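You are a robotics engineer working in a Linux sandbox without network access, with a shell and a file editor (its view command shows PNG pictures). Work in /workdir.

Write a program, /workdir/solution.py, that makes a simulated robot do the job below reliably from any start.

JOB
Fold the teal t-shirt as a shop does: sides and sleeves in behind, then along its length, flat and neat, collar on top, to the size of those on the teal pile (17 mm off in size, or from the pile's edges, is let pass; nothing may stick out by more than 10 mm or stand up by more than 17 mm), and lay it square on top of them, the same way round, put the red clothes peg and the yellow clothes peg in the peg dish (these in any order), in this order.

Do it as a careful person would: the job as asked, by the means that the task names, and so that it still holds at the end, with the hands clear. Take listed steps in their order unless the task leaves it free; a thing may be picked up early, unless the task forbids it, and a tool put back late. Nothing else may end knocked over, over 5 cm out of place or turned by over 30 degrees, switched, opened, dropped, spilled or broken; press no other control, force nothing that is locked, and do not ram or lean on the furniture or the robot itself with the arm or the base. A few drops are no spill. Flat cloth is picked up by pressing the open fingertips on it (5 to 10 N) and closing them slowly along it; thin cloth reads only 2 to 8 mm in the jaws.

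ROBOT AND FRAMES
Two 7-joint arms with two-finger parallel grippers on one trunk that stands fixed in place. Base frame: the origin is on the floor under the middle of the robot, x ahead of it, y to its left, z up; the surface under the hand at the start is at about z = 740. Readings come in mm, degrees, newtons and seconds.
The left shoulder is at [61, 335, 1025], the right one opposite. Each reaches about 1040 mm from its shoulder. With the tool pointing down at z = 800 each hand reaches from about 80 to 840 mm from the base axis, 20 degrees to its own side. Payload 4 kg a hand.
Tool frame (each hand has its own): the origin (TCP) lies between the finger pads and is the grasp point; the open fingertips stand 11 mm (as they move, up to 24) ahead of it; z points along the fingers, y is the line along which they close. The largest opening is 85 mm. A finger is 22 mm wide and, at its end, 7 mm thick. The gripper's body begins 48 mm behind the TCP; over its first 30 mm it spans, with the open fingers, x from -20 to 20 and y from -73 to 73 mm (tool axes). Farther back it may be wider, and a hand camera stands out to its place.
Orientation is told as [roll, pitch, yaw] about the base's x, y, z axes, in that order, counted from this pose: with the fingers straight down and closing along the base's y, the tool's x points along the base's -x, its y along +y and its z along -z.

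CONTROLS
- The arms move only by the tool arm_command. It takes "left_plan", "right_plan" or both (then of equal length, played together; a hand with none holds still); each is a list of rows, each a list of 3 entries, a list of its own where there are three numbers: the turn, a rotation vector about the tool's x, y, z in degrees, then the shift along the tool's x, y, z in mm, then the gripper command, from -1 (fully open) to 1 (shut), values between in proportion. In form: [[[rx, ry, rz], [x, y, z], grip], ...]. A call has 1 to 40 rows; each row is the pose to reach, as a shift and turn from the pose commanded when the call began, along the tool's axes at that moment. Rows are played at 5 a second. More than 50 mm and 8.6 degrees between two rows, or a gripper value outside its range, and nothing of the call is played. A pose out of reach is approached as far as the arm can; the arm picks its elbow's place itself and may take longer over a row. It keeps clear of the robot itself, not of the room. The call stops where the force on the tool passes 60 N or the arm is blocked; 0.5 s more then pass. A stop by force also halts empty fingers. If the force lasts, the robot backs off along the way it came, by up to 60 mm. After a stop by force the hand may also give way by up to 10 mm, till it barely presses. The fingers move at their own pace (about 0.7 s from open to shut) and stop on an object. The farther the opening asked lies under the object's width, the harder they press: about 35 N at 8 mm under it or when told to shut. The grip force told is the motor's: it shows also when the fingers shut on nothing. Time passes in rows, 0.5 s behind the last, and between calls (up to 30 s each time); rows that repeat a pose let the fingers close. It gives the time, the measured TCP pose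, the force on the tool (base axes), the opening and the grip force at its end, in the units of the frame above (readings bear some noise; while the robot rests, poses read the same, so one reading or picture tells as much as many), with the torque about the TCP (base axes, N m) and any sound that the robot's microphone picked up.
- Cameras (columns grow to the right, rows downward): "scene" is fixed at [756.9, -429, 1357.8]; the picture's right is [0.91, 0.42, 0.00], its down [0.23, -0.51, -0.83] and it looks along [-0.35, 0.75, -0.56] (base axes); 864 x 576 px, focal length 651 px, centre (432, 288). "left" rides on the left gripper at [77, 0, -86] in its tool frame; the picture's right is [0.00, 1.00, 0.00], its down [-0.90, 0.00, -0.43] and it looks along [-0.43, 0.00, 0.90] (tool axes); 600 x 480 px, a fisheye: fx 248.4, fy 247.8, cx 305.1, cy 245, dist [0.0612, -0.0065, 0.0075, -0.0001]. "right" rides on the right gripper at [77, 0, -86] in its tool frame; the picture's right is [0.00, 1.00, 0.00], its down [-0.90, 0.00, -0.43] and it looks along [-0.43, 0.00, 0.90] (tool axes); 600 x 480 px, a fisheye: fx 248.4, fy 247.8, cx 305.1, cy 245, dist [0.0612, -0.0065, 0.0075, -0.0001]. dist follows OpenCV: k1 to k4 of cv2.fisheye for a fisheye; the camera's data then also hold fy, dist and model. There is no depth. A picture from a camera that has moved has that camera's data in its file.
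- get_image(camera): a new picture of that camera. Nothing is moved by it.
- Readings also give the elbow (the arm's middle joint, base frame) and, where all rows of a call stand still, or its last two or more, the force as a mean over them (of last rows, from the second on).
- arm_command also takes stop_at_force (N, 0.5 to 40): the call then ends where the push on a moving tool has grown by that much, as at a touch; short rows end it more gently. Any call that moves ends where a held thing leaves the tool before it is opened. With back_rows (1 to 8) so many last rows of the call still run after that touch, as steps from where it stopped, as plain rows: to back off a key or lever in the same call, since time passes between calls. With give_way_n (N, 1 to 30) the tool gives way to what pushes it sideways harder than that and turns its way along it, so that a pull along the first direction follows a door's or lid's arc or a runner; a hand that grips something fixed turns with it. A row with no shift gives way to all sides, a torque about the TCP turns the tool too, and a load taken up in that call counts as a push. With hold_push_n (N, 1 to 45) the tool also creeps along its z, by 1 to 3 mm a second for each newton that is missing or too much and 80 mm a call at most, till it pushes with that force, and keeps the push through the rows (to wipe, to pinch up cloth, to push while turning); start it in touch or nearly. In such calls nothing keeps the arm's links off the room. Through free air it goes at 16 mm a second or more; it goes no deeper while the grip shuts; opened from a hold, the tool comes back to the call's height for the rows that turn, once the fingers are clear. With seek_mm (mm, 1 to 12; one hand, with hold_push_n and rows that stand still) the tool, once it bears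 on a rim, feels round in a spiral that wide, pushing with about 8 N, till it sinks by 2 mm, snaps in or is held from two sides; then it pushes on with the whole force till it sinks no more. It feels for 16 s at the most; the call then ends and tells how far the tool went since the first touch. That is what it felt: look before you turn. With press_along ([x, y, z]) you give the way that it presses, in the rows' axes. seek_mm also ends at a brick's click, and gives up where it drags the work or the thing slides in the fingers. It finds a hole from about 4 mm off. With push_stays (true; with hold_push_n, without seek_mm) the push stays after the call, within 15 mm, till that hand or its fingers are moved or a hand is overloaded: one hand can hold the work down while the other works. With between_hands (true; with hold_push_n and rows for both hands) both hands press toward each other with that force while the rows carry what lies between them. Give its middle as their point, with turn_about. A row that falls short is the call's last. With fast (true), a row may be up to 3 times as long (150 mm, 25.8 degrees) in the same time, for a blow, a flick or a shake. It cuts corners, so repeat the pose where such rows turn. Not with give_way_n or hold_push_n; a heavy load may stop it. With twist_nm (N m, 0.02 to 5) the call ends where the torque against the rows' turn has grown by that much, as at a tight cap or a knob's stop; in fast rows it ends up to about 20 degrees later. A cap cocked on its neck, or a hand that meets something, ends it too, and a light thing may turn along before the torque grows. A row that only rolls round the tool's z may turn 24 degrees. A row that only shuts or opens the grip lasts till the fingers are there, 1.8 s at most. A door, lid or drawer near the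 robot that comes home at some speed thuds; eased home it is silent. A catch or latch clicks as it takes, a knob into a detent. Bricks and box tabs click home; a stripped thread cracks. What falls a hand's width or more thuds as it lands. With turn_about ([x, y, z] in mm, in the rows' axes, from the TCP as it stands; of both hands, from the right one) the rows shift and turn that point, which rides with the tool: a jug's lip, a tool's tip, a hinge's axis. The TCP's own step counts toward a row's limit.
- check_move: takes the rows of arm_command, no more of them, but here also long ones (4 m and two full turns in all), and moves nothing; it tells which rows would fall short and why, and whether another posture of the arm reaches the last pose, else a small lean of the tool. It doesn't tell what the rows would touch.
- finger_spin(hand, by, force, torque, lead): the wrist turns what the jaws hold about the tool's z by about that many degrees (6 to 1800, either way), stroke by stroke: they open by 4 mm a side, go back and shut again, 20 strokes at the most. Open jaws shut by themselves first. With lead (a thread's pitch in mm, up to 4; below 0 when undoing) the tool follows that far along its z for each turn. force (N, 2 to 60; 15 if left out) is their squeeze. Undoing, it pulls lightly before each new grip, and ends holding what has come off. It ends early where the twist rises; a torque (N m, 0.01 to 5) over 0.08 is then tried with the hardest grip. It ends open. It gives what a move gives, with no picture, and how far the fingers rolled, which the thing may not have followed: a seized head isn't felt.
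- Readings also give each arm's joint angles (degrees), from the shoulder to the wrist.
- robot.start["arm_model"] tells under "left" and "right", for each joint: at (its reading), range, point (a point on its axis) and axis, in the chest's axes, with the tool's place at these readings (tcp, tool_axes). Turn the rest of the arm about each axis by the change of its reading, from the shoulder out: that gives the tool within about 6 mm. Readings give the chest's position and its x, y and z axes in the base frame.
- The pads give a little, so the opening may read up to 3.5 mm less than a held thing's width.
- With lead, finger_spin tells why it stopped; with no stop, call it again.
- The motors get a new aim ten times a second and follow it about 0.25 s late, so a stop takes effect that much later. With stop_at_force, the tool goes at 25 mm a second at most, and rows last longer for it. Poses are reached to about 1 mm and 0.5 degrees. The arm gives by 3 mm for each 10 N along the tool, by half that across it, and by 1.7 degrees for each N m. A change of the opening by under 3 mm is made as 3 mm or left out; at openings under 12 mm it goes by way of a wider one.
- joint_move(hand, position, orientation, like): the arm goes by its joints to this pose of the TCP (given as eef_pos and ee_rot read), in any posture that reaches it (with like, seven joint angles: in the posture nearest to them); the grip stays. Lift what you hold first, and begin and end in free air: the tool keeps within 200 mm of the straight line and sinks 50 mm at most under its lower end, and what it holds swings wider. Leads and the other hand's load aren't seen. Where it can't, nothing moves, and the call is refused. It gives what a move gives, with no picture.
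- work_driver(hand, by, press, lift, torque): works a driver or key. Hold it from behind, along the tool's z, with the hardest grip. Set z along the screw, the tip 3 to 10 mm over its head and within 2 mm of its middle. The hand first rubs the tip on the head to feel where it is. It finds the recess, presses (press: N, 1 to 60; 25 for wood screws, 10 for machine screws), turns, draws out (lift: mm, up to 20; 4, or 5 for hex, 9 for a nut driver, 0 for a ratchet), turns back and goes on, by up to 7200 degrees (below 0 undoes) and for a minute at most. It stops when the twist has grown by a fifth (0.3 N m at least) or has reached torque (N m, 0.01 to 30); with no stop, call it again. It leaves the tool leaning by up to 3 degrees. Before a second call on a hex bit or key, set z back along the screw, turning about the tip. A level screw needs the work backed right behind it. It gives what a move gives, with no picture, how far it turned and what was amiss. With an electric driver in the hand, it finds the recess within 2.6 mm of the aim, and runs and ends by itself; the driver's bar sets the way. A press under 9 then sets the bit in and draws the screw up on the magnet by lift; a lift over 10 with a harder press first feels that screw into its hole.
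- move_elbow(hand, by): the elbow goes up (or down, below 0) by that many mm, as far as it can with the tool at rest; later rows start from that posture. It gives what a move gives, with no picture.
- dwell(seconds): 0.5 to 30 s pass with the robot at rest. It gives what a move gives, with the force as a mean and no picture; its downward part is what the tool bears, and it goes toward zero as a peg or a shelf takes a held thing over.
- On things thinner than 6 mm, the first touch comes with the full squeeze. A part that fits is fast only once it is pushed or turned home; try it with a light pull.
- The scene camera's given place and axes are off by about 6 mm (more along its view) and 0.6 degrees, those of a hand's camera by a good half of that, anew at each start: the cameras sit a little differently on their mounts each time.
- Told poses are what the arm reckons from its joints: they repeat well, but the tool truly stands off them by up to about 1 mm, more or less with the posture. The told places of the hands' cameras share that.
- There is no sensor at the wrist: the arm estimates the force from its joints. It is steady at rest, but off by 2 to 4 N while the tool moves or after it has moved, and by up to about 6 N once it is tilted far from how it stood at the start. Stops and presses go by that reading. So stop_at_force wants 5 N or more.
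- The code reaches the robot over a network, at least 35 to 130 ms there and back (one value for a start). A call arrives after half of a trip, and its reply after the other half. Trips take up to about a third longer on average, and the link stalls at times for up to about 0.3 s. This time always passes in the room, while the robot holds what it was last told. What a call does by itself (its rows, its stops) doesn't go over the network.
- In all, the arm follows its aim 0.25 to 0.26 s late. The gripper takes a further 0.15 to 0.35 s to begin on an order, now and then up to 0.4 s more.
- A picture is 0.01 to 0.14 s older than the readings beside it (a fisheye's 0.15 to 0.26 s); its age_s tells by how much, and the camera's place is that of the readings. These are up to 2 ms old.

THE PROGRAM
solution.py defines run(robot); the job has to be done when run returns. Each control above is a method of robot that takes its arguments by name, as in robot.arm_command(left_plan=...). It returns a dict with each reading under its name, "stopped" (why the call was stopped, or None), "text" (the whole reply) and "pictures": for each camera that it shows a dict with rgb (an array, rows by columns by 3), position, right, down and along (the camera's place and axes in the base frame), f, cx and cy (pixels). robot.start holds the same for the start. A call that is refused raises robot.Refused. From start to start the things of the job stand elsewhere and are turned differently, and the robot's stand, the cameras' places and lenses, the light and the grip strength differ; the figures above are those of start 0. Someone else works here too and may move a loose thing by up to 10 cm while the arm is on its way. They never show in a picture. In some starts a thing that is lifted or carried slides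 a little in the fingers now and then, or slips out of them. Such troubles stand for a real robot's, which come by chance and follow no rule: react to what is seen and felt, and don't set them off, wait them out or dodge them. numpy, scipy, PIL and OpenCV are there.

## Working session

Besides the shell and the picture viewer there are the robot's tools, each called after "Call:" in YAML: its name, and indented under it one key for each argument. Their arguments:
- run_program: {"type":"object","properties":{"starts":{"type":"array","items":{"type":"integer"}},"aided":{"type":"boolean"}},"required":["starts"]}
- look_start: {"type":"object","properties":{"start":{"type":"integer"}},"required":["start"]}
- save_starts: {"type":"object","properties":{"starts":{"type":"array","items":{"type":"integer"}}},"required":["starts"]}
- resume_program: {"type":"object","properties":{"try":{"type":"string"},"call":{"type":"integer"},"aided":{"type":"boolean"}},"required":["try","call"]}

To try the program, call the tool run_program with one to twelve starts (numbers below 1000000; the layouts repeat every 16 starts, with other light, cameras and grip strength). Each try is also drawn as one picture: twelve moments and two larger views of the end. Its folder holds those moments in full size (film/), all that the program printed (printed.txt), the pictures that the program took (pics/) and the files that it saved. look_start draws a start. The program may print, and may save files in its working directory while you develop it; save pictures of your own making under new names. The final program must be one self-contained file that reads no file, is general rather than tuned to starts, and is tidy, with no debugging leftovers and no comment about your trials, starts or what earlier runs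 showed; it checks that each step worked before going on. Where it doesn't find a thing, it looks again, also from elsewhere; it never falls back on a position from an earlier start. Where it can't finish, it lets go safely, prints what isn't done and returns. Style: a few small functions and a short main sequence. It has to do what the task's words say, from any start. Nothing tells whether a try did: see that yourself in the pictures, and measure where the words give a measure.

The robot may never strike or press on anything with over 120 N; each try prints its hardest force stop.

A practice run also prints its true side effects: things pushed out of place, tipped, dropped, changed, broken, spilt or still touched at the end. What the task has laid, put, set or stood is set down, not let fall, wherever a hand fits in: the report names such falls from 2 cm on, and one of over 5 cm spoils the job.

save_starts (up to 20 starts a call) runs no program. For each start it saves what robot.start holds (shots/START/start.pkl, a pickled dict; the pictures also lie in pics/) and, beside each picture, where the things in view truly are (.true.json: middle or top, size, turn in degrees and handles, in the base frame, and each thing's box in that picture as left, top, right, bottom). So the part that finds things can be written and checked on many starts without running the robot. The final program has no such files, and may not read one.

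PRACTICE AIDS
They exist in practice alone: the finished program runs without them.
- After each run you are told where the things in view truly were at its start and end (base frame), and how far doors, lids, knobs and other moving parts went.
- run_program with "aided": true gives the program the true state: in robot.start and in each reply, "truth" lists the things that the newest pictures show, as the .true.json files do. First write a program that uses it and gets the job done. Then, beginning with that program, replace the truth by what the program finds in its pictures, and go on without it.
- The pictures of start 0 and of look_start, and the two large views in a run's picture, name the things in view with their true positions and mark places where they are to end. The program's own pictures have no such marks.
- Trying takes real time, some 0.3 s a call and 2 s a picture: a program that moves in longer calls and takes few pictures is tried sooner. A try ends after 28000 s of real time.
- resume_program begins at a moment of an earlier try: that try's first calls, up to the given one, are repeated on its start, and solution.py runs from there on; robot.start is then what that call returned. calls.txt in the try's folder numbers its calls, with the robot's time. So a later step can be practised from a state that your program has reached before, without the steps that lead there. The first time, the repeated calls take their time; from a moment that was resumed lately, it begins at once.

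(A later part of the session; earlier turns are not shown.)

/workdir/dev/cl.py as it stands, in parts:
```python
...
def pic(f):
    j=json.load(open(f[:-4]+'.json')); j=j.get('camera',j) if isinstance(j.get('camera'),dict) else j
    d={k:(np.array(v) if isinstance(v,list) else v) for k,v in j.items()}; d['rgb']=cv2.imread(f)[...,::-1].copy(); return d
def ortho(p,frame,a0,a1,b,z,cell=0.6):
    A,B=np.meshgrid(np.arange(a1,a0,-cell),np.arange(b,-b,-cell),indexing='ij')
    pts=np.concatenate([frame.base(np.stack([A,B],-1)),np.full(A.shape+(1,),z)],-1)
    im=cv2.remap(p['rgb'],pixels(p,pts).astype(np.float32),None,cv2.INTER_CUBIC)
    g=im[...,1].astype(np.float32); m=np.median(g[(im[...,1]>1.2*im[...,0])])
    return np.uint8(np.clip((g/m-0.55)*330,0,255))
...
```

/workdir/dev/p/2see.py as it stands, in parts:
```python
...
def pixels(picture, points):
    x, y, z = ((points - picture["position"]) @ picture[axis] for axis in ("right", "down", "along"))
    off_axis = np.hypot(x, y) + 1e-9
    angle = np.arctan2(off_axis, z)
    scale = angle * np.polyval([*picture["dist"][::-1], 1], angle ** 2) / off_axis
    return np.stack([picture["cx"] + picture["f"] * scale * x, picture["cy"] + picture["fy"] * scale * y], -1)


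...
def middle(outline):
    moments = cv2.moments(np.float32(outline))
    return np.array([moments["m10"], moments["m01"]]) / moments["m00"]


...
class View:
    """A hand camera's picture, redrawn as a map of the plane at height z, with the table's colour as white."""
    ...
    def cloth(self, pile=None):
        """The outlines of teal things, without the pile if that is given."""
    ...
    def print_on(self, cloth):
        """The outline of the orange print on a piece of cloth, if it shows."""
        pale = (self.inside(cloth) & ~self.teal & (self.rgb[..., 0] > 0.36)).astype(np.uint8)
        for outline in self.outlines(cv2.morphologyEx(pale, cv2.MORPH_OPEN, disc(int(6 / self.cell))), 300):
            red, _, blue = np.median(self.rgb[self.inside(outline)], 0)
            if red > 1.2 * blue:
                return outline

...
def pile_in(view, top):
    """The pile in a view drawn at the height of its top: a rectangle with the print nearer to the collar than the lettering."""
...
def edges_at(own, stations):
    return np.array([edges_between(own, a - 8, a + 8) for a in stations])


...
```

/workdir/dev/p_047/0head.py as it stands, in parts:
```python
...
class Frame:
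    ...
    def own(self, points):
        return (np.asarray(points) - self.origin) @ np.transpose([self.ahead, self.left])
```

Call:
run_program:
  starts: [200,201,202,203,204,205,206,207,208,209,214,212]
  aided: false

```text
start 200: the program ran to its end; ended at 719 s after 267 calls; force stops 0; side effects: none; picture: runs/048_start200/film.png
truly, at the start (base frame, mm): teal t-shirt middle [532.0, -43.0, 766.0], its own corners (two of the hem, then the upper outer ends) [[550.0, -50.0, 741.0], [516.0, 8.0, 741.0], [493.0, 43.0, 745.0], [599.0, -116.0, 741.0]], the middle of its top edge [531.0, 72.0, 741.0], 24% lying open; clothes peg middle [421.0, 323.0, 747.0], turned 107.0 degrees; dish top [653.0, 372.0, 747.0], turned -75.0 degrees; clothes peg middle [449.0, 419.0, 747.0], turned 172.0 degrees; peg dish middle [653.0, 372.0, 761.0], turned -75.0 degrees; folded teal t-shirt middle [612.0, -251.0, 792.0], turned -95.0 degrees
truly, at the end (base frame, mm): teal t-shirt middle [605.0, -244.0, 814.0], its own corners (two of the hem, then the upper outer ends) [[717.0, -187.0, 813.0], [703.0, -300.0, 809.0], [661.0, -306.0, 815.0], [645.0, -212.0, 807.0]], the middle of its top edge [708.0, -242.0, 808.0], 28% lying open; clothes peg middle [652.0, 354.0, 754.0], turned 174.0 degrees; dish top [653.0, 370.0, 747.0], turned -74.0 degrees; clothes peg middle [654.0, 386.0, 754.0], turned -179.0 degrees; peg dish middle [653.0, 370.0, 761.0], turned -74.0 degrees; folded teal t-shirt middle [612.0, -251.0, 792.0], turned -95.0 degrees; folded teal t-shirt middle [618.0, -249.0, 771.0], turned -94.0 degrees; folded teal t-shirt middle [612.0, -257.0, 750.0], turned -97.0 degrees

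start 201: the program ran to its end; ended at 590 s after 234 calls; force stops 0; side effects: none; picture: runs/048_start201/film.png
truly, at the start (base frame, mm): teal t-shirt middle [614.0, -313.0, 766.0], its own corners (two of the hem, then the upper outer ends) [[630.0, -324.0, 741.0], [610.0, -260.0, 741.0], [597.0, -220.0, 745.0], [662.0, -400.0, 741.0]], the middle of its top edge [639.0, -201.0, 741.0], 24% lying open; clothes peg middle [472.0, -69.0, 747.0], turned 143.0 degrees; dish top [652.0, 130.0, 747.0], turned -69.0 degrees; clothes peg middle [524.0, 135.0, 747.0], turned -99.0 degrees; peg dish middle [652.0, 130.0, 761.0], turned -69.0 degrees
truly, at the end (base frame, mm): teal t-shirt middle [568.0, -648.0, 814.0], its own corners (two of the hem, then the upper outer ends) [[672.0, -634.0, 807.0], [634.0, -726.0, 806.0], [608.0, -623.0, 814.0], [578.0, -721.0, 815.0]], the middle of its top edge [676.0, -698.0, 803.0], 28% lying open; clothes peg middle [652.0, 111.0, 754.0], turned 178.0 degrees; dish top [652.0, 128.0, 747.0], turned -69.0 degrees; clothes peg middle [651.0, 143.0, 754.0], turned 0.0 degrees; folded teal t-shirt middle [579.0, -647.0, 771.0], turned -108.0 degrees; folded teal t-shirt middle [580.0, -634.0, 750.0], turned -106.0 degrees

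start 202: the program ran to its end; ended at 602 s after 230 calls; force stops 0; side effects: none; picture: runs/048_start202/film.png
truly, at the start (base frame, mm): teal t-shirt middle [579.0, -41.0, 766.0], its own corners (two of the hem, then the upper outer ends) [[595.0, -52.0, 741.0], [576.0, 12.0, 741.0], [563.0, 52.0, 745.0], [626.0, -128.0, 741.0]], the middle of its top edge [606.0, 71.0, 741.0], 24% lying open; clothes peg middle [487.0, 287.0, 747.0], turned -90.0 degrees; dish top [666.0, 311.0, 747.0], turned -88.0 degrees; clothes peg middle [424.0, 460.0, 747.0], turned -66.0 degrees; peg dish middle [666.0, 311.0, 761.0], turned -88.0 degrees
truly, at the end (base frame, mm): teal t-shirt middle [620.0, -505.0, 815.0], its own corners (two of the hem, then the upper outer ends) [[712.0, -446.0, 807.0], [715.0, -546.0, 807.0], [652.0, -500.0, 811.0], [657.0, -566.0, 816.0]], the middle of its top edge [736.0, -490.0, 803.0], 28% lying open; clothes peg middle [665.0, 293.0, 754.0], turned -2.0 degrees; dish top [667.0, 310.0, 747.0], turned -89.0 degrees; clothes peg middle [666.0, 323.0, 754.0], turned 1.0 degrees; folded teal t-shirt middle [622.0, -506.0, 792.0], turned -88.0 degrees; folded teal t-shirt middle [625.0, -505.0, 750.0], turned -91.0 degrees; peg dish middle [667.0, 310.0, 761.0], turned -89.0 degrees

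start 203: the program ran to its end; ended at 1416 s after 469 calls; force stops 0; side effects: none; picture: runs/048_start203/film.png
truly, at the start (base frame, mm): teal t-shirt middle [425.0, -211.0, 766.0], its own corners (two of the hem, then the upper outer ends) [[443.0, -214.0, 741.0], [400.0, -163.0, 741.0], [372.0, -132.0, 745.0], [503.0, -271.0, 741.0]], the middle of its top edge [404.0, -98.0, 741.0], 24% lying open; clothes peg middle [279.0, 66.0, 747.0], turned -66.0 degrees; dish top [484.0, 90.0, 747.0], turned -106.0 degrees; clothes peg middle [384.0, 235.0, 747.0], turned -26.0 degrees; peg dish middle [484.0, 90.0, 761.0], turned -106.0 degrees
truly, at the end (base frame, mm): teal t-shirt middle [449.0, -646.0, 815.0], its own corners (two of the hem, then the upper outer ends) [[494.0, -549.0, 809.0], [560.0, -661.0, 810.0], [470.0, -690.0, 812.0], [474.0, -593.0, 812.0]], the middle of its top edge [555.0, -590.0, 804.0], 30% lying open; clothes peg middle [485.0, 76.0, 754.0], turned 1.0 degrees; dish top [485.0, 90.0, 747.0], turned -106.0 degrees; clothes peg middle [482.0, 103.0, 754.0], turned 0.0 degrees; folded teal t-shirt middle [457.0, -645.0, 792.0], turned -67.0 degrees; folded teal t-shirt middle [461.0, -645.0, 771.0], turned -65.0 degrees; folded teal t-shirt middle [458.0, -644.0, 750.0], turned -66.0 degrees

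start 204: the program ran to its end; ended at 540 s after 205 calls; force stops 0; side effects: none; picture: runs/048_start204/film.png
truly, at the start (base frame, mm): teal t-shirt middle [581.0, -142.0, 766.0], its own corners (two of the hem, then the upper outer ends) [[597.0, -152.0, 741.0], [575.0, -89.0, 741.0], [560.0, -50.0, 745.0], [632.0, -227.0, 741.0]], the middle of its top edge [602.0, -29.0, 741.0], 24% lying open; clothes peg middle [402.0, 134.0, 747.0], turned -125.0 degrees; dish top [653.0, 126.0, 747.0], turned -107.0 degrees; clothes peg middle [373.0, 360.0, 747.0], turned -178.0 degrees; peg dish middle [653.0, 126.0, 761.0], turned -107.0 degrees; folded teal t-shirt middle [595.0, -442.0, 792.0], turned -66.0 degrees; folded teal t-shirt middle [598.0, -440.0, 771.0], turned -65.0 degrees; folded teal t-shirt middle [596.0, -446.0, 750.0], turned -68.0 degrees
truly, at the end (base frame, mm): teal t-shirt middle [591.0, -436.0, 814.0], its own corners (two of the hem, then the upper outer ends) [[637.0, -336.0, 810.0], [706.0, -469.0, 811.0], [676.0, -451.0, 811.0], [597.0, -396.0, 818.0]], the middle of its top edge [692.0, -386.0, 804.0], 29% lying open; clothes peg middle [652.0, 110.0, 754.0], turned 174.0 degrees; dish top [652.0, 126.0, 747.0], turned -107.0 degrees; clothes peg middle [652.0, 142.0, 754.0], turned -175.0 degrees; folded teal t-shirt middle [595.0, -442.0, 792.0], turned -66.0 degrees; folded teal t-shirt middle [598.0, -440.0, 771.0], turned -65.0 degrees; folded teal t-shirt middle [596.0, -446.0, 750.0], turned -68.0 degrees

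start 205: the program ran to its end; ended at 1802 s after 618 calls; force stops 0; side effects: none; picture: runs/048_start205/film.png
truly, at the start (base frame, mm): teal t-shirt middle [448.0, -93.0, 766.0], its own corners (two of the hem, then the upper outer ends) [[466.0, -101.0, 741.0], [435.0, -42.0, 741.0], [414.0, -5.0, 745.0], [511.0, -170.0, 741.0]], the middle of its top edge [453.0, 21.0, 741.0], 24% lying open; clothes peg middle [454.0, 167.0, 747.0], turned -66.0 degrees; dish top [575.0, 176.0, 747.0], turned -102.0 degrees; clothes peg middle [517.0, 357.0, 747.0], turned 8.0 degrees; peg dish middle [575.0, 176.0, 761.0], turned -102.0 degrees; folded teal t-shirt middle [547.0, -396.0, 792.0], turned -63.0 degrees; folded teal t-shirt middle [549.0, -394.0, 771.0], turned -62.0 degrees
truly, at the end (base frame, mm): teal t-shirt middle [538.0, -400.0, 815.0], its own corners (two of the hem, then the upper outer ends) [[598.0, -312.0, 809.0], [655.0, -399.0, 812.0], [580.0, -445.0, 815.0], [579.0, -389.0, 807.0]], the middle of its top edge [637.0, -341.0, 804.0], 28% lying open; clothes peg middle [575.0, 161.0, 754.0], turned 1.0 degrees; dish top [575.0, 176.0, 747.0], turned -102.0 degrees; clothes peg middle [574.0, 189.0, 754.0], turned 0.0 degrees; folded teal t-shirt middle [547.0, -396.0, 792.0], turned -63.0 degrees; folded teal t-shirt middle [549.0, -394.0, 771.0], turned -62.0 degrees; folded teal t-shirt middle [547.0, -402.0, 750.0], turned -64.0 degrees; peg dish middle [575.0, 176.0, 761.0], turned -102.0 degrees

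start 206: the program ran to its end; ended at 1380 s after 477 calls; force stops 0; side effects: none; picture: runs/048_start206/film.png
truly, at the start (base frame, mm): teal t-shirt middle [531.0, -285.0, 766.0], its own corners (two of the hem, then the upper outer ends) [[549.0, -290.0, 741.0], [509.0, -236.0, 741.0], [484.0, -203.0, 745.0], [604.0, -351.0, 741.0]], the middle of its top edge [518.0, -171.0, 741.0], 24% lying open; clothes peg middle [537.0, -11.0, 747.0], turned -150.0 degrees; dish top [623.0, 127.0, 747.0], turned -55.0 degrees; clothes peg middle [300.0, 86.0, 747.0], turned 128.0 degrees; peg dish middle [623.0, 127.0, 761.0], turned -55.0 degrees; folded teal t-shirt middle [488.0, -633.0, 792.0], turned -94.0 degrees; folded teal t-shirt middle [494.0, -631.0, 771.0], turned -93.0 degrees
truly, at the end (base frame, mm): teal t-shirt middle [468.0, -637.0, 815.0], its own corners (two of the hem, then the upper outer ends) [[573.0, -576.0, 807.0], [560.0, -703.0, 809.0], [519.0, -618.0, 814.0], [483.0, -671.0, 809.0]], the middle of its top edge [578.0, -666.0, 804.0], 29% lying open; clothes peg middle [624.0, 104.0, 754.0], turned -179.0 degrees; dish top [622.0, 121.0, 747.0], turned -54.0 degrees; clothes peg middle [624.0, 133.0, 754.0], turned 180.0 degrees; folded teal t-shirt middle [475.0, -638.0, 792.0], turned -95.0 degrees; folded teal t-shirt middle [481.0, -637.0, 771.0], turned -95.0 degrees; folded teal t-shirt middle [477.0, -637.0, 750.0], turned -97.0 degrees

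start 207: the program ran to its end; ended at 2408 s after 790 calls; force stops 0; side effects: none; picture: runs/048_start207/film.png
truly, at the start (base frame, mm): teal t-shirt middle [557.0, -162.0, 766.0], its own corners (two of the hem, then the upper outer ends) [[575.0, -168.0, 741.0], [539.0, -112.0, 741.0], [515.0, -77.0, 745.0], [625.0, -233.0, 741.0]], the middle of its top edge [552.0, -47.0, 741.0], 24% lying open; clothes peg middle [390.0, 31.0, 747.0], turned 24.0 degrees; dish top [689.0, 220.0, 747.0], turned -59.0 degrees; clothes peg middle [472.0, 171.0, 747.0], turned -28.0 degrees; folded teal t-shirt middle [646.0, -441.0, 792.0], turned -62.0 degrees; folded teal t-shirt middle [648.0, -439.0, 771.0], turned -61.0 degrees; peg dish middle [689.0, 220.0, 761.0], turned -59.0 degrees; folded teal t-shirt middle [646.0, -447.0, 750.0], turned -64.0 degrees
truly, at the end (base frame, mm): teal t-shirt middle [643.0, -442.0, 814.0], its own corners (two of the hem, then the upper outer ends) [[687.0, -344.0, 810.0], [763.0, -474.0, 811.0], [699.0, -419.0, 810.0], [705.0, -452.0, 808.0]], the middle of its top edge [756.0, -402.0, 802.0], 30% lying open; clothes peg middle [689.0, 200.0, 754.0], turned 1.0 degrees; dish top [689.0, 217.0, 747.0], turned -60.0 degrees; clothes peg middle [687.0, 231.0, 754.0], turned -3.0 degrees; folded teal t-shirt middle [646.0, -442.0, 792.0], turned -62.0 degrees; folded teal t-shirt middle [648.0, -439.0, 771.0], turned -61.0 degrees; folded teal t-shirt middle [646.0, -447.0, 750.0], turned -64.0 degrees; peg dish middle [689.0, 217.0, 761.0], turned -60.0 degrees

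start 208: the program ran to its end; ended at 388 s after 152 calls; force stops 0; side effects: none; picture: runs/048_start208/film.png
truly, at the start (base frame, mm): teal t-shirt middle [601.0, -22.0, 766.0], its own corners (two of the hem, then the upper outer ends) [[615.0, -34.0, 741.0], [604.0, 31.0, 741.0], [597.0, 73.0, 745.0], [636.0, -114.0, 741.0]], the middle of its top edge [642.0, 86.0, 741.0], 24% lying open; clothes peg middle [497.0, 387.0, 747.0], turned -79.0 degrees; dish top [694.0, 419.0, 747.0], turned -52.0 degrees; clothes peg middle [419.0, 441.0, 747.0], turned 128.0 degrees; peg dish middle [694.0, 419.0, 761.0], turned -52.0 degrees; folded teal t-shirt middle [571.0, -325.0, 792.0], turned -113.0 degrees; folded teal t-shirt middle [576.0, -321.0, 771.0], turned -112.0 degrees; folded teal t-shirt middle [568.0, -323.0, 750.0], turned -115.0 degrees
truly, at the end (base frame, mm): teal t-shirt middle [562.0, -318.0, 814.0], its own corners (two of the hem, then the upper outer ends) [[690.0, -286.0, 813.0], [635.0, -410.0, 813.0], [595.0, -381.0, 813.0], [619.0, -311.0, 813.0]], the middle of its top edge [659.0, -367.0, 806.0], 28% lying open; clothes peg middle [695.0, 402.0, 754.0], turned 0.0 degrees; dish top [696.0, 418.0, 747.0], turned -52.0 degrees; clothes peg middle [699.0, 433.0, 754.0], turned 174.0 degrees; folded teal t-shirt middle [571.0, -325.0, 792.0], turned -113.0 degrees; folded teal t-shirt middle [568.0, -323.0, 750.0], turned -115.0 degrees; peg dish middle [696.0, 418.0, 761.0], turned -52.0 degrees

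start 209: the program ran to its end; ended at 1864 s after 609 calls; force stops 0; side effects: none; picture: runs/048_start209/film.png
truly, at the start (base frame, mm): teal t-shirt middle [646.0, -252.0, 766.0], its own corners (two of the hem, then the upper outer ends) [[665.0, -251.0, 741.0], [611.0, -212.0, 741.0], [576.0, -188.0, 745.0], [736.0, -292.0, 741.0]], the middle of its top edge [599.0, -147.0, 741.0], 24% lying open; clothes peg middle [550.0, -60.0, 747.0], turned -25.0 degrees; dish top [741.0, 118.0, 747.0], turned -108.0 degrees; clothes peg middle [525.0, 164.0, 747.0], turned -98.0 degrees; folded teal t-shirt middle [616.0, -579.0, 792.0], turned -71.0 degrees; folded teal t-shirt middle [620.0, -574.0, 771.0], turned -70.0 degrees; peg dish middle [741.0, 118.0, 761.0], turned -108.0 degrees; folded teal t-shirt middle [617.0, -580.0, 750.0], turned -73.0 degrees
truly, at the end (base frame, mm): teal t-shirt middle [599.0, -585.0, 815.0], its own corners (two of the hem, then the upper outer ends) [[691.0, -520.0, 808.0], [699.0, -619.0, 810.0], [619.0, -625.0, 820.0], [656.0, -583.0, 819.0]], the middle of its top edge [708.0, -553.0, 803.0], 28% lying open; clothes peg middle [742.0, 96.0, 754.0], turned 3.0 degrees; dish top [742.0, 113.0, 747.0], turned -109.0 degrees; clothes peg middle [742.0, 124.0, 754.0], turned 1.0 degrees; folded teal t-shirt middle [599.0, -582.0, 792.0], turned -74.0 degrees; folded teal t-shirt middle [607.0, -579.0, 771.0], turned -74.0 degrees; folded teal t-shirt middle [609.0, -581.0, 750.0], turned -74.0 degrees

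start 214: the program ran to its end; ended at 439 s after 177 calls; force stops 0; side effects: none; picture: runs/048_start214/film.png
truly, at the start (base frame, mm): teal t-shirt middle [503.0, -181.0, 766.0], its own corners (two of the hem, then the upper outer ends) [[522.0, -179.0, 741.0], [467.0, -141.0, 741.0], [432.0, -118.0, 745.0], [594.0, -219.0, 741.0]], the middle of its top edge [454.0, -77.0, 741.0], 24% lying open; clothes peg middle [417.0, 79.0, 747.0], turned 40.0 degrees; dish top [623.0, 174.0, 747.0], turned -119.0 degrees; clothes peg middle [306.0, 269.0, 747.0], turned -36.0 degrees; peg dish middle [623.0, 174.0, 761.0], turned -119.0 degrees; folded teal t-shirt middle [554.0, -492.0, 792.0], turned -86.0 degrees; folded teal t-shirt middle [561.0, -483.0, 771.0], turned -85.0 degrees; folded teal t-shirt middle [557.0, -492.0, 750.0], turned -87.0 degrees
truly, at the end (base frame, mm): teal t-shirt middle [552.0, -486.0, 814.0], its own corners (two of the hem, then the upper outer ends) [[639.0, -398.0, 808.0], [655.0, -557.0, 816.0], [612.0, -462.0, 817.0], [543.0, -482.0, 807.0]], the middle of its top edge [665.0, -473.0, 804.0], 30% lying open; clothes peg middle [624.0, 152.0, 756.0], turned 2.0 degrees; dish top [625.0, 168.0, 747.0], turned -119.0 degrees; clothes peg middle [623.0, 181.0, 754.0], turned 1.0 degrees; folded teal t-shirt middle [554.0, -492.0, 792.0], turned -86.0 degrees; folded teal t-shirt middle [561.0, -483.0, 771.0], turned -85.0 degrees; folded teal t-shirt middle [557.0, -492.0, 750.0], turned -87.0 degrees; peg dish middle [625.0, 168.0, 761.0], turned -119.0 degrees

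start 212: the program ran to its end; ended at 2967 s after 972 calls; force stops 0; side effects: none; picture: runs/048_start212/film.png
truly, at the start (base frame, mm): teal t-shirt middle [549.0, -172.0, 766.0], its own corners (two of the hem, then the upper outer ends) [[568.0, -171.0, 741.0], [516.0, -130.0, 741.0], [483.0, -104.0, 745.0], [638.0, -216.0, 741.0]], the middle of its top edge [507.0, -65.0, 741.0], 24% lying open; clothes peg middle [395.0, 103.0, 747.0], turned 13.0 degrees; dish top [608.0, 227.0, 747.0], turned -107.0 degrees; clothes peg middle [408.0, 193.0, 747.0], turned 41.0 degrees; peg dish middle [608.0, 227.0, 761.0], turned -107.0 degrees; folded teal t-shirt middle [444.0, -521.0, 792.0], turned -103.0 degrees; folded teal t-shirt middle [449.0, -524.0, 771.0], turned -102.0 degrees; folded teal t-shirt middle [442.0, -527.0, 750.0], turned -104.0 degrees
truly, at the end (base frame, mm): teal t-shirt middle [437.0, -517.0, 814.0], its own corners (two of the hem, then the upper outer ends) [[549.0, -474.0, 813.0], [516.0, -590.0, 815.0], [426.0, -572.0, 811.0], [488.0, -532.0, 819.0]], the middle of its top edge [544.0, -558.0, 804.0], 28% lying open; clothes peg middle [607.0, 207.0, 754.0], turned -1.0 degrees; dish top [609.0, 223.0, 747.0], turned -109.0 degrees; clothes peg middle [608.0, 237.0, 754.0], turned -1.0 degrees; folded teal t-shirt middle [444.0, -521.0, 792.0], turned -103.0 degrees; folded teal t-shirt middle [449.0, -524.0, 771.0], turned -102.0 degrees; folded teal t-shirt middle [442.0, -527.0, 750.0], turned -104.0 degrees; peg dish middle [609.0, 223.0, 761.0], turned -109.0 degrees
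```

```bash
cd /workdir; cp solution.py dev/solution_048.py; cp -r dev/p dev/p_048; for d in runs/048_*; do echo "$d: $(cat $d/printed.txt | head -5) | pics $(ls $d/pics/*.png | wc -l)"; done; ls runs/048_start200 runs/048_start200/film; cat dev/cl.py dev/pl.py; tail -5 runs/048_start200/calls.txt
```

```text
runs/048_start200:  | pics 48
runs/048_start201:  | pics 50
runs/048_start202:  | pics 48
runs/048_start203:  | pics 75
runs/048_start204:  | pics 42
runs/048_start205:  | pics 92
runs/048_start206:  | pics 81
runs/048_start207:  | pics 113
runs/048_start208:  | pics 34
runs/048_start209:  | pics 96
runs/048_start212:  | pics 133
runs/048_start214:  | pics 39
runs/048_start200:
calls.txt
film
film.png
pics
printed.txt
solution.py

runs/048_start200/film:
00_0s.png
01_23s.png
02_58s.png
03_89s.png
04_116s.png
05_170s.png
06_212s.png
07_298s.png
08_373s.png
09_471s.png
10_651s.png
11_719s.png
import sys,glob,pickle,json,cv2,numpy as np,os
exec(''.join(open(f).read() for f in sorted(glob.glob('/workdir/dev/p/*.py'))))
def pic(f):
    j=json.load(open(f[:-4]+'.json')); j=j.get('camera',j) if isinstance(j.get('camera'),dict) else j
    d={k:(np.array(v) if isinstance(v,list) else v) for k,v in j.items()}; d['rgb']=cv2.imread(f)[...,::-1].copy(); return d
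def ortho(p,frame,a0,a1,b,z,cell=0.6):
    A,B=np.meshgrid(np.arange(a1,a0,-cell),np.arange(b,-b,-cell),indexing='ij')
    pts=np.concatenate([frame.base(np.stack([A,B],-1)),np.full(A.shape+(1,),z)],-1)
    im=cv2.remap(p['rgb'],pixels(p,pts).astype(np.float32),None,cv2.INTER_CUBIC)
    g=im[...,1].astype(np.float32); m=np.median(g[(im[...,1]>1.2*im[...,0])])
    return np.uint8(np.clip((g/m-0.55)*330,0,255))
def nth(d,n):
    c=sum('get_image' in l for l in open(d+'/calls.txt') if l.split()[0].isdigit() and int(l.split()[0])<=n)
    return [x for x in sorted(glob.glob(d+'/pics/*.png')) if not os.path.basename(x).startswith('000')][c-1]
if __name__=='__main__':
    ims=[]
    for r in sys.argv[1].split(','):
        run,k=r.split(':'); d=f'/workdir/runs/{run}_start{k}'
        f=sorted(glob.glob(d+'/state_*_fold_length.pkl'))[-1]; st=pickle.load(open(f,'rb')); n=int(f.split('state_')[1][:3])
        p=nth(d,n)
        a=st['args'][0]; im=ortho(pic(p),Frame(a[1],a[2]),-445,25,115,752,0.7); cv2.putText(im,k,(5,20),0,0.7,0,2); ims.append(im)
    n=int(sys.argv[2]) if len(sys.argv)>2 else 6
    while len(ims)%n: ims.append(ims[0]*0)
    cv2.imwrite('/workdir/pics/m.png',np.vstack([np.hstack(ims[i:i+n]) for i in range(0,len(ims),n)]))
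import sys,re,ast; sys.path.insert(0,'/workdir/dev')
from cl import *
ims=[]
for r in sys.argv[1].split(','):
    run,k=r.split(':'); d=f'/workdir/runs/{run}_start{k}'
    L=open(d+'/log.txt').read().split('\n'); call=None
    for i,l in enumerate(L):
        if l.startswith('## pat_flat'): call=int(l.split('call')[1].split()[0])
        if l.startswith('## on pile'):
            p=ast.literal_eval(l.split('pile')[-1].strip())
            calls=[x.split() for x in open(d+'/calls.txt') if x.split()[0].isdigit()]
            n=next(int(c[0]) for c in calls if int(c[0])>call and 'get_image' in ' '.join(c))
            fr=Frame(p[:2],p[2]); im=cv2.cvtColor(ortho(pic(nth(d,n)),fr,-135,140,130,814,0.8),cv2.COLOR_GRAY2BGR)
            px=lambda a,b:(int((130-b)/0.8),int((140-a)/0.8))
            for a,b in ((114.5,94.5),(114.5,-94.5),(-114.5,94.5),(-114.5,-94.5)): cv2.drawMarker(im,px(a,b),(0,0,255),0,10,1)
            if 'true' in L[i+1]:
                t=ast.literal_eval(re.search(r'\{.*\}',L[i+1]).group(0))
                for j,q in enumerate(t['own_corners']): cv2.circle(im,px(*q),3,(255,0,0) if j<2 else (0,160,0),-1)
            cv2.putText(im,k,(5,338),0,0.6,(0,0,255),2); ims.append(im)
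n=int(sys.argv[2]) if len(sys.argv)>2 else 5
while len(ims)%n: ims.append(ims[0]*0)
cv2.imwrite('/workdir/pics/m.png',np.vstack([np.hstack(ims[i:i+n]) for i in range(0,len(ims),n)]))
263 715.3 s arm_command
264 716.8 s arm_command
265 716.9 s get_image
266 717.0 s get_image
267 719.2 s arm_command
```

View /workdir/runs/048_start200/film.png

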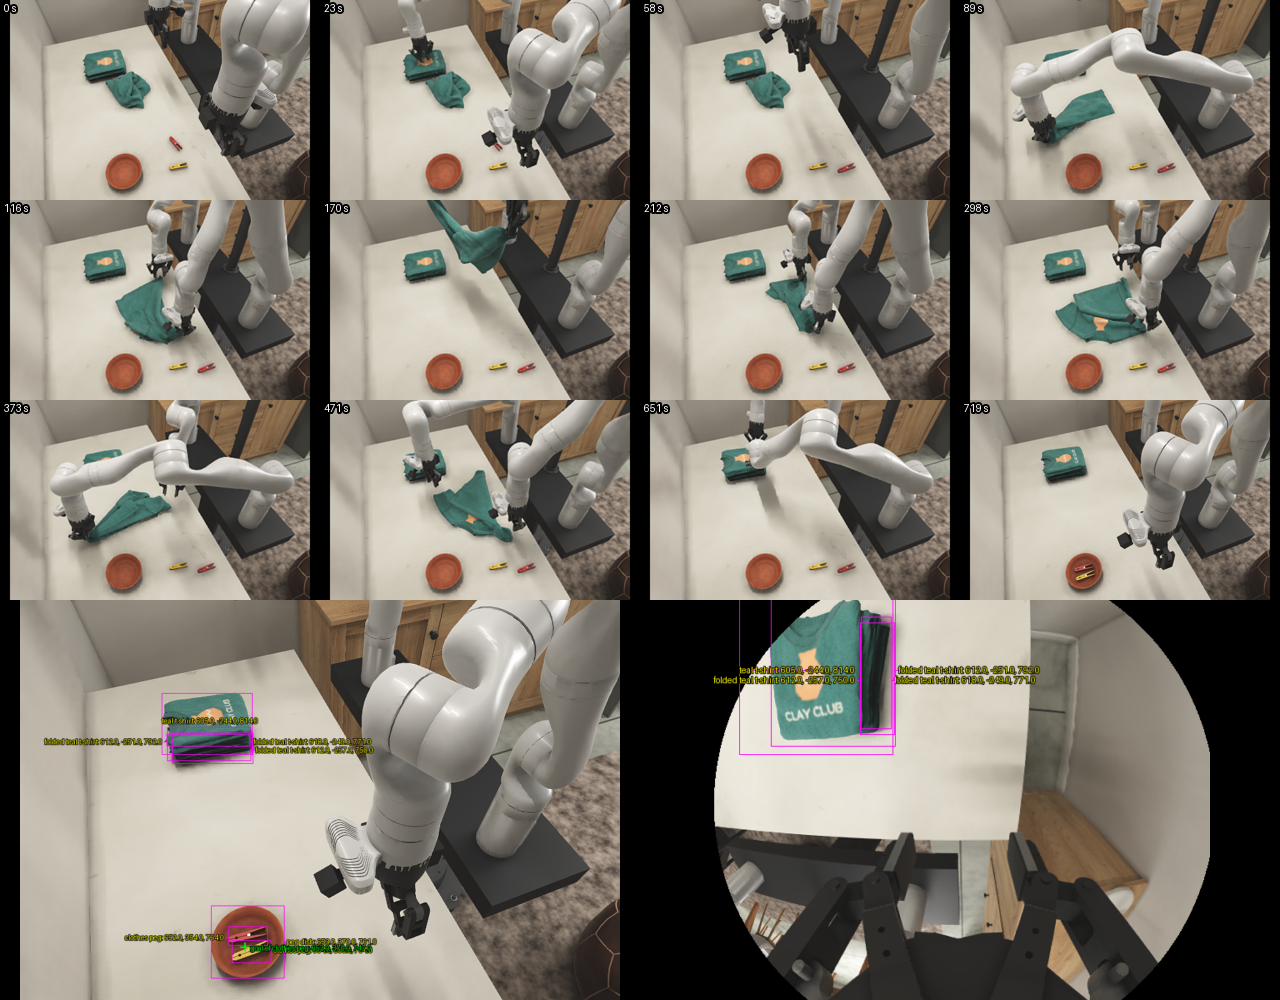

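```bash
cd /workdir; cat > dev/ev.py <<'E'
import sys; sys.path.insert(0,'/workdir/dev')
from cl import *
def seq(d):
    calls=[l.split() for l in open(d+'/calls.txt') if l.split()[0].isdigit()]
    n=[int(c[0]) for c in calls if 'get_image' in c[-1]]
    fs=[x for x in sorted(glob.glob(d+'/pics/*.png')) if not os.path.basename(x).startswith('000')]
    return list(zip(n,fs))
def spot_of(p):
    return p['position'][:2]+np.array([23.,0])
def lays(d):
    """pairs (bare pile picture, laid picture)"""
    s=[(n,f) for n,f in seq(d) if 'right' in f]; out=[]; prev=None
    for n,f in s[6:]:
        p=pic(f)
        over = abs(p['position'][2]-(740+340+110))<9 and p['position'][1]<-100
        if over and prev and n-prev[0]>=11: out.append((prev[1],f,n))
        prev=(n,f) if over else None
    return out
if __name__=='__main__':
    ims=[]; every=len(sys.argv)>3
    for r in sys.argv[1].split(','):
        run,k=r.split(':'); d=f'/workdir/runs/{run}_start{k}'; L=lays(d)
        for i,(fa,fb,n) in enumerate(L):
            pa,pb=pic(fa),pic(fb)
            bare=pile_in(View(pa,spot_of(pb),789,220,1.0),802)
            if bare is None: print(k,n,'no bare'); continue
            dz=(pa['position'][2]-789)*(1-(221+181)/(bare.length+bare.width))
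            if abs(dz)>25: print(k,n,'odd pile',round(bare.length),round(bare.width)); dz=0
            bare=pile_in(View(pa,spot_of(pb),789+dz,220,1.0),802); fr=bare.frame
            v=View(pb,fr.origin,814+dz,220,1.0); c=v.cloth()[0]; own=fr.own(c); m=v.print_on(c); laid=pile_in(v,802)
            R=lambda x:np.round(x).astype(int).tolist()
            print(k,'lay',i+1,'/',len(L),'call',n,'dz %.0f'%dz,'a',R([own[:,0].min(),own[:,0].max()]),'b',R([own[:,1].min(),own[:,1].max()]),'LxW',R(np.ptp(own,axis=0)),'w',R(np.diff(edges_at(own,(-90,-50,0,50,90))).ravel()),'print',None if m is None else R(fr.own(middle(m))),'turn',laid and round(laid.frame.heading-fr.heading,1))
            if every or i==len(L)-1:
                im=cv2.cvtColor(ortho(pb,fr,-135,140,130,814+dz,0.8),cv2.COLOR_GRAY2BGR)
                px=lambda a,b:(int((130-b)/0.8),int((140-a)/0.8))
                for a,b in ((114.5,94.5),(114.5,-94.5),(-114.5,94.5),(-114.5,-94.5)): cv2.drawMarker(im,px(a,b),(0,0,255),0,10,1)
                cv2.putText(im,f'{k}.{i+1}',(5,338),0,0.6,(0,0,255),2); ims.append(im)
    n=int(sys.argv[2])
    while len(ims)%n: ims.append(ims[0]*0)
    cv2.imwrite('/workdir/pics/m.png',np.vstack([np.hstack(ims[i:i+n]) for i in range(0,len(ims),n)]))
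E
python dev/ev.py $(ls runs | grep ^048 | sed 's/_start/:/' | paste -sd,) 4
```

```text
201 78 no bare
201 143 no bare
203 331 no bare
203 388 no bare
204 63 no bare
204 100 odd pile 256 204
204 lay 2 / 3 call 100 dz 0 a [-224, -56] b [-189, 185] LxW [168, 374] w [163, 12, 0, 0, 0] print None turn None
204 145 no bare
206 78 no bare
206 143 no bare
206 219 no bare
206 243 no bare
206 324 no bare
209 66 no bare
209 136 no bare
209 212 no bare
209 296 no bare
209 415 no bare
209 513 no bare
209 528 no bare
214 62 no bare
214 117 no bareTraceback (most recent call last):
  File "/workdir/dev/ev.py", line 40, in <module>
    cv2.imwrite('/workdir/pics/m.png',np.vstack([np.hstack(ims[i:i+n]) for i in range(0,len(ims),n)]))
                                      ~~~~~~~~~^^^^^^^^^^^^^^^^^^^^^^^^^^^^^^^^^^^^^^^^^^^^^^^^^^^^^^
    return _nx.concatenate(arrs, 0, dtype=dtype, casting=casting)
           ~~~~~~~~~~~~~~~^^^^^^^^^^^^^^^^^^^^^^^^^^^^^^^^^^^^^^^
ValueError: need at least one array to concatenate
```

```bash
cd /workdir; python - <<'E'
import sys; sys.path.insert(0,'/workdir/dev')
from ev import *
for k in (208,201):
    d=f'/workdir/runs/048_start{k}'
    for n,f in seq(d)[-16:]:
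        print(n,f[-14:],np.round(pic(f)['position']))
E
```

```text
77 /103_right.png [ 587.   76. 1205.]
92 /121_right.png [ 593.   73. 1206.]
100 /130_right.png [ 593.   73. 1206.]
102 /133_right.png [ 556. -326. 1228.]
104 /135_right.png [ 557. -325. 1178.]
116 /149_right.png [ 546. -325. 1178.]
121 s/154_left.png [ 549.  221. 1227.]
123 s/157_left.png [509. 348. 948.]
129 s/163_left.png [688. 424. 980.]
134 s/168_left.png [688. 423. 968.]
135 s/169_left.png [687. 423. 968.]
137 s/172_left.png [ 550.  222. 1226.]
139 s/174_left.png [452. 410. 948.]
145 s/180_left.png [689. 422. 980.]
150 s/186_left.png [690. 422. 967.]
151 s/187_left.png [690. 422. 966.]
165 /204_right.png [ 554. -444. 1176.]
173 /213_right.png [ 552. -419. 1226.]
175 /215_right.png [ 551. -422. 1177.]
187 /228_right.png [ 553. -422. 1178.]
198 /240_right.png [ 550. -644. 1226.]
200 /242_right.png [ 555. -644. 1177.]
203 s/246_left.png [ 545.  219. 1228.]
205 s/248_left.png [466. 177. 947.]
211 s/254_left.png [637. 132. 982.]
216 s/259_left.png [640. 129. 969.]
217 s/260_left.png [641. 129. 969.]
219 s/262_left.png [ 546.  220. 1227.]
221 s/264_left.png [578. 216. 946.]
227 s/271_left.png [641. 131. 981.]
232 s/276_left.png [640. 130. 969.]
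233 s/277_left.png [640. 130. 969.]
```

```bash
cd /workdir; sed -i 's/(740+340+110))<9/1177)<9/' dev/ev.py; python dev/ev.py $(ls runs | grep ^048 | sed 's/_start/:/' | paste -sd,) 4
```

```text
200 lay 1 / 1 call 231 dz -5 a [-116, 110] b [-91, 104] LxW [226, 194] w [175, 178, 183, 192, 190] print [-11, 11] turn 4.8
201 lay 1 / 1 call 187 dz -15 a [-115, 122] b [-92, 99] LxW [237, 191] w [164, 170, 181, 190, 169] print [1, -6] turn -2.6
202 lay 1 / 1 call 183 dz -5 a [-112, 124] b [-87, 100] LxW [236, 187] w [169, 175, 179, 185, 181] print [0, 10] turn 1.5
203 lay 1 / 3 call 137 dz -3 a [-116, 128] b [-101, 111] LxW [244, 212] w [189, 200, 200, 211, 201] print [6, 11] turn -1.9
203 lay 2 / 3 call 289 dz -5 a [-119, 123] b [-100, 106] LxW [241, 206] w [193, 196, 205, 204, 185] print [13, 15] turn 3.9
203 lay 3 / 3 call 422 dz -5 a [-121, 116] b [-95, 104] LxW [237, 198] w [183, 189, 189, 196, 186] print [6, 7] turn 0.2
204 lay 1 / 1 call 169 dz -1 a [-112, 122] b [-94, 104] LxW [234, 199] w [172, 180, 190, 198, 181] print [12, 8] turn 2.3
205 lay 1 / 4 call 149 dz -0 a [-115, 122] b [-110, 113] LxW [237, 224] w [195, 196, 208, 217, 212] print [-4, 24] turn 3.0
205 lay 2 / 4 call 380 dz -1 a [-113, 118] b [-88, 111] LxW [231, 199] w [192, 190, 193, 195, 184] print [-3, 25] turn 1.7
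205 lay 3 / 4 call 472 dz -0 a [-115, 117] b [-102, 112] LxW [232, 214] w [185, 187, 203, 214, 198] print [-4, 26] turn 3.6
205 lay 4 / 4 call 582 dz -0 a [-118, 120] b [-94, 99] LxW [238, 193] w [184, 184, 192, 189, 173] print [-7, 5] turn 3.2
206 lay 1 / 2 call 177 dz -3 a [-117, 112] b [-94, 112] LxW [230, 206] w [185, 190, 199, 205, 205] print [-9, 10] turn 4.0
206 lay 2 / 2 call 430 dz -3 a [-115, 118] b [-95, 106] LxW [232, 201] w [174, 181, 192, 201, 198] print [-2, -7] turn -2.4
207 lay 1 / 6 call 167 dz 1 a [-114, 117] b [-101, 107] LxW [231, 208] w [184, 184, 192, 203, 202] print [-3, 10] turn 2.2
207 lay 2 / 6 call 288 dz 2 a [-115, 113] b [-104, 102] LxW [228, 206] w [174, 179, 191, 205, 187] print [-2, 13] turn 3.4
207 lay 3 / 6 call 399 dz 2 a [-119, 107] b [-103, 94] LxW [226, 197] w [181, 183, 187, 194, 178] print [-17, 16] turn -2.0
207 lay 4 / 6 call 527 dz 1 a [-115, 114] b [-102, 107] LxW [229, 210] w [169, 171, 185, 204, 200] print [-2, -1] turn -3.0
207 lay 5 / 6 call 618 dz 1 a [-109, 118] b [-115, 101] LxW [227, 216] w [175, 188, 198, 211, 216] print [-4, 9] turn -2.0
207 lay 6 / 6 call 754 dz 1 a [-115, 121] b [-97, 106] LxW [236, 203] w [180, 181, 193, 203, 181] print [1, 5] turn -2.7
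208 lay 1 / 1 call 116 dz -6 a [-119, 108] b [-96, 102] LxW [227, 199] w [177, 175, 183, 195, 186] print [-10, -6] turn 4.5
209 lay 1 / 3 call 170 dz -6 a [-118, 121] b [-105, 110] LxW [239, 214] w [184, 191, 203, 213, 195] print [-5, 15] turn 3.4
209 lay 2 / 3 call 449 dz -6 a [-113, 123] b [-113, 96] LxW [236, 208] w [179, 192, 199, 204, 205] print [-2, -13] turn -5.4
209 lay 3 / 3 call 562 dz -5 a [-111, 118] b [-100, 99] LxW [230, 200] w [177, 183, 191, 199, 193] print [-1, 14] turn 0.6
214 lay 1 / 1 call 141 dz -11 a [-111, 126] b [-99, 106] LxW [236, 205] w [183, 189, 196, 204, 203] print [-1, 6] turn 4.8
```

```bash
cd /workdir; python - <<'E'
import sys; sys.path.insert(0,'/workdir/dev')
from ev import *
for k in (212,):
    d=f'/workdir/runs/048_start{k}'
    print(lays(d))
    for n,f in seq(d):
        p=pic(f)
        if p['position'][1]<-380: print(n,f[-14:],np.round(p['position']))
E
```

```text
[]
5 /007_right.png [ 434. -600. 1178.]
7 /009_right.png [ 397. -390. 1179.]
9 /012_right.png [ 454. -559. 1178.]
15 /020_right.png [ 408. -517. 1228.]
17 /022_right.png [ 418. -519. 1178.]
88 1010_right.png [ 420. -516. 1178.]
234 /184_right.png [ 432. -518. 1229.]
236 /186_right.png [ 430. -517. 1179.]
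243 /200_right.png [ 421. -518. 1179.]
416 /376_right.png [ 433. -517. 1228.]
426 /378_right.png [ 431. -518. 1178.]
436 /391_right.png [ 420. -518. 1178.]
970 /993_right.png [ 434. -517. 1228.]
971 /995_right.png [ 433. -517. 1179.]
```

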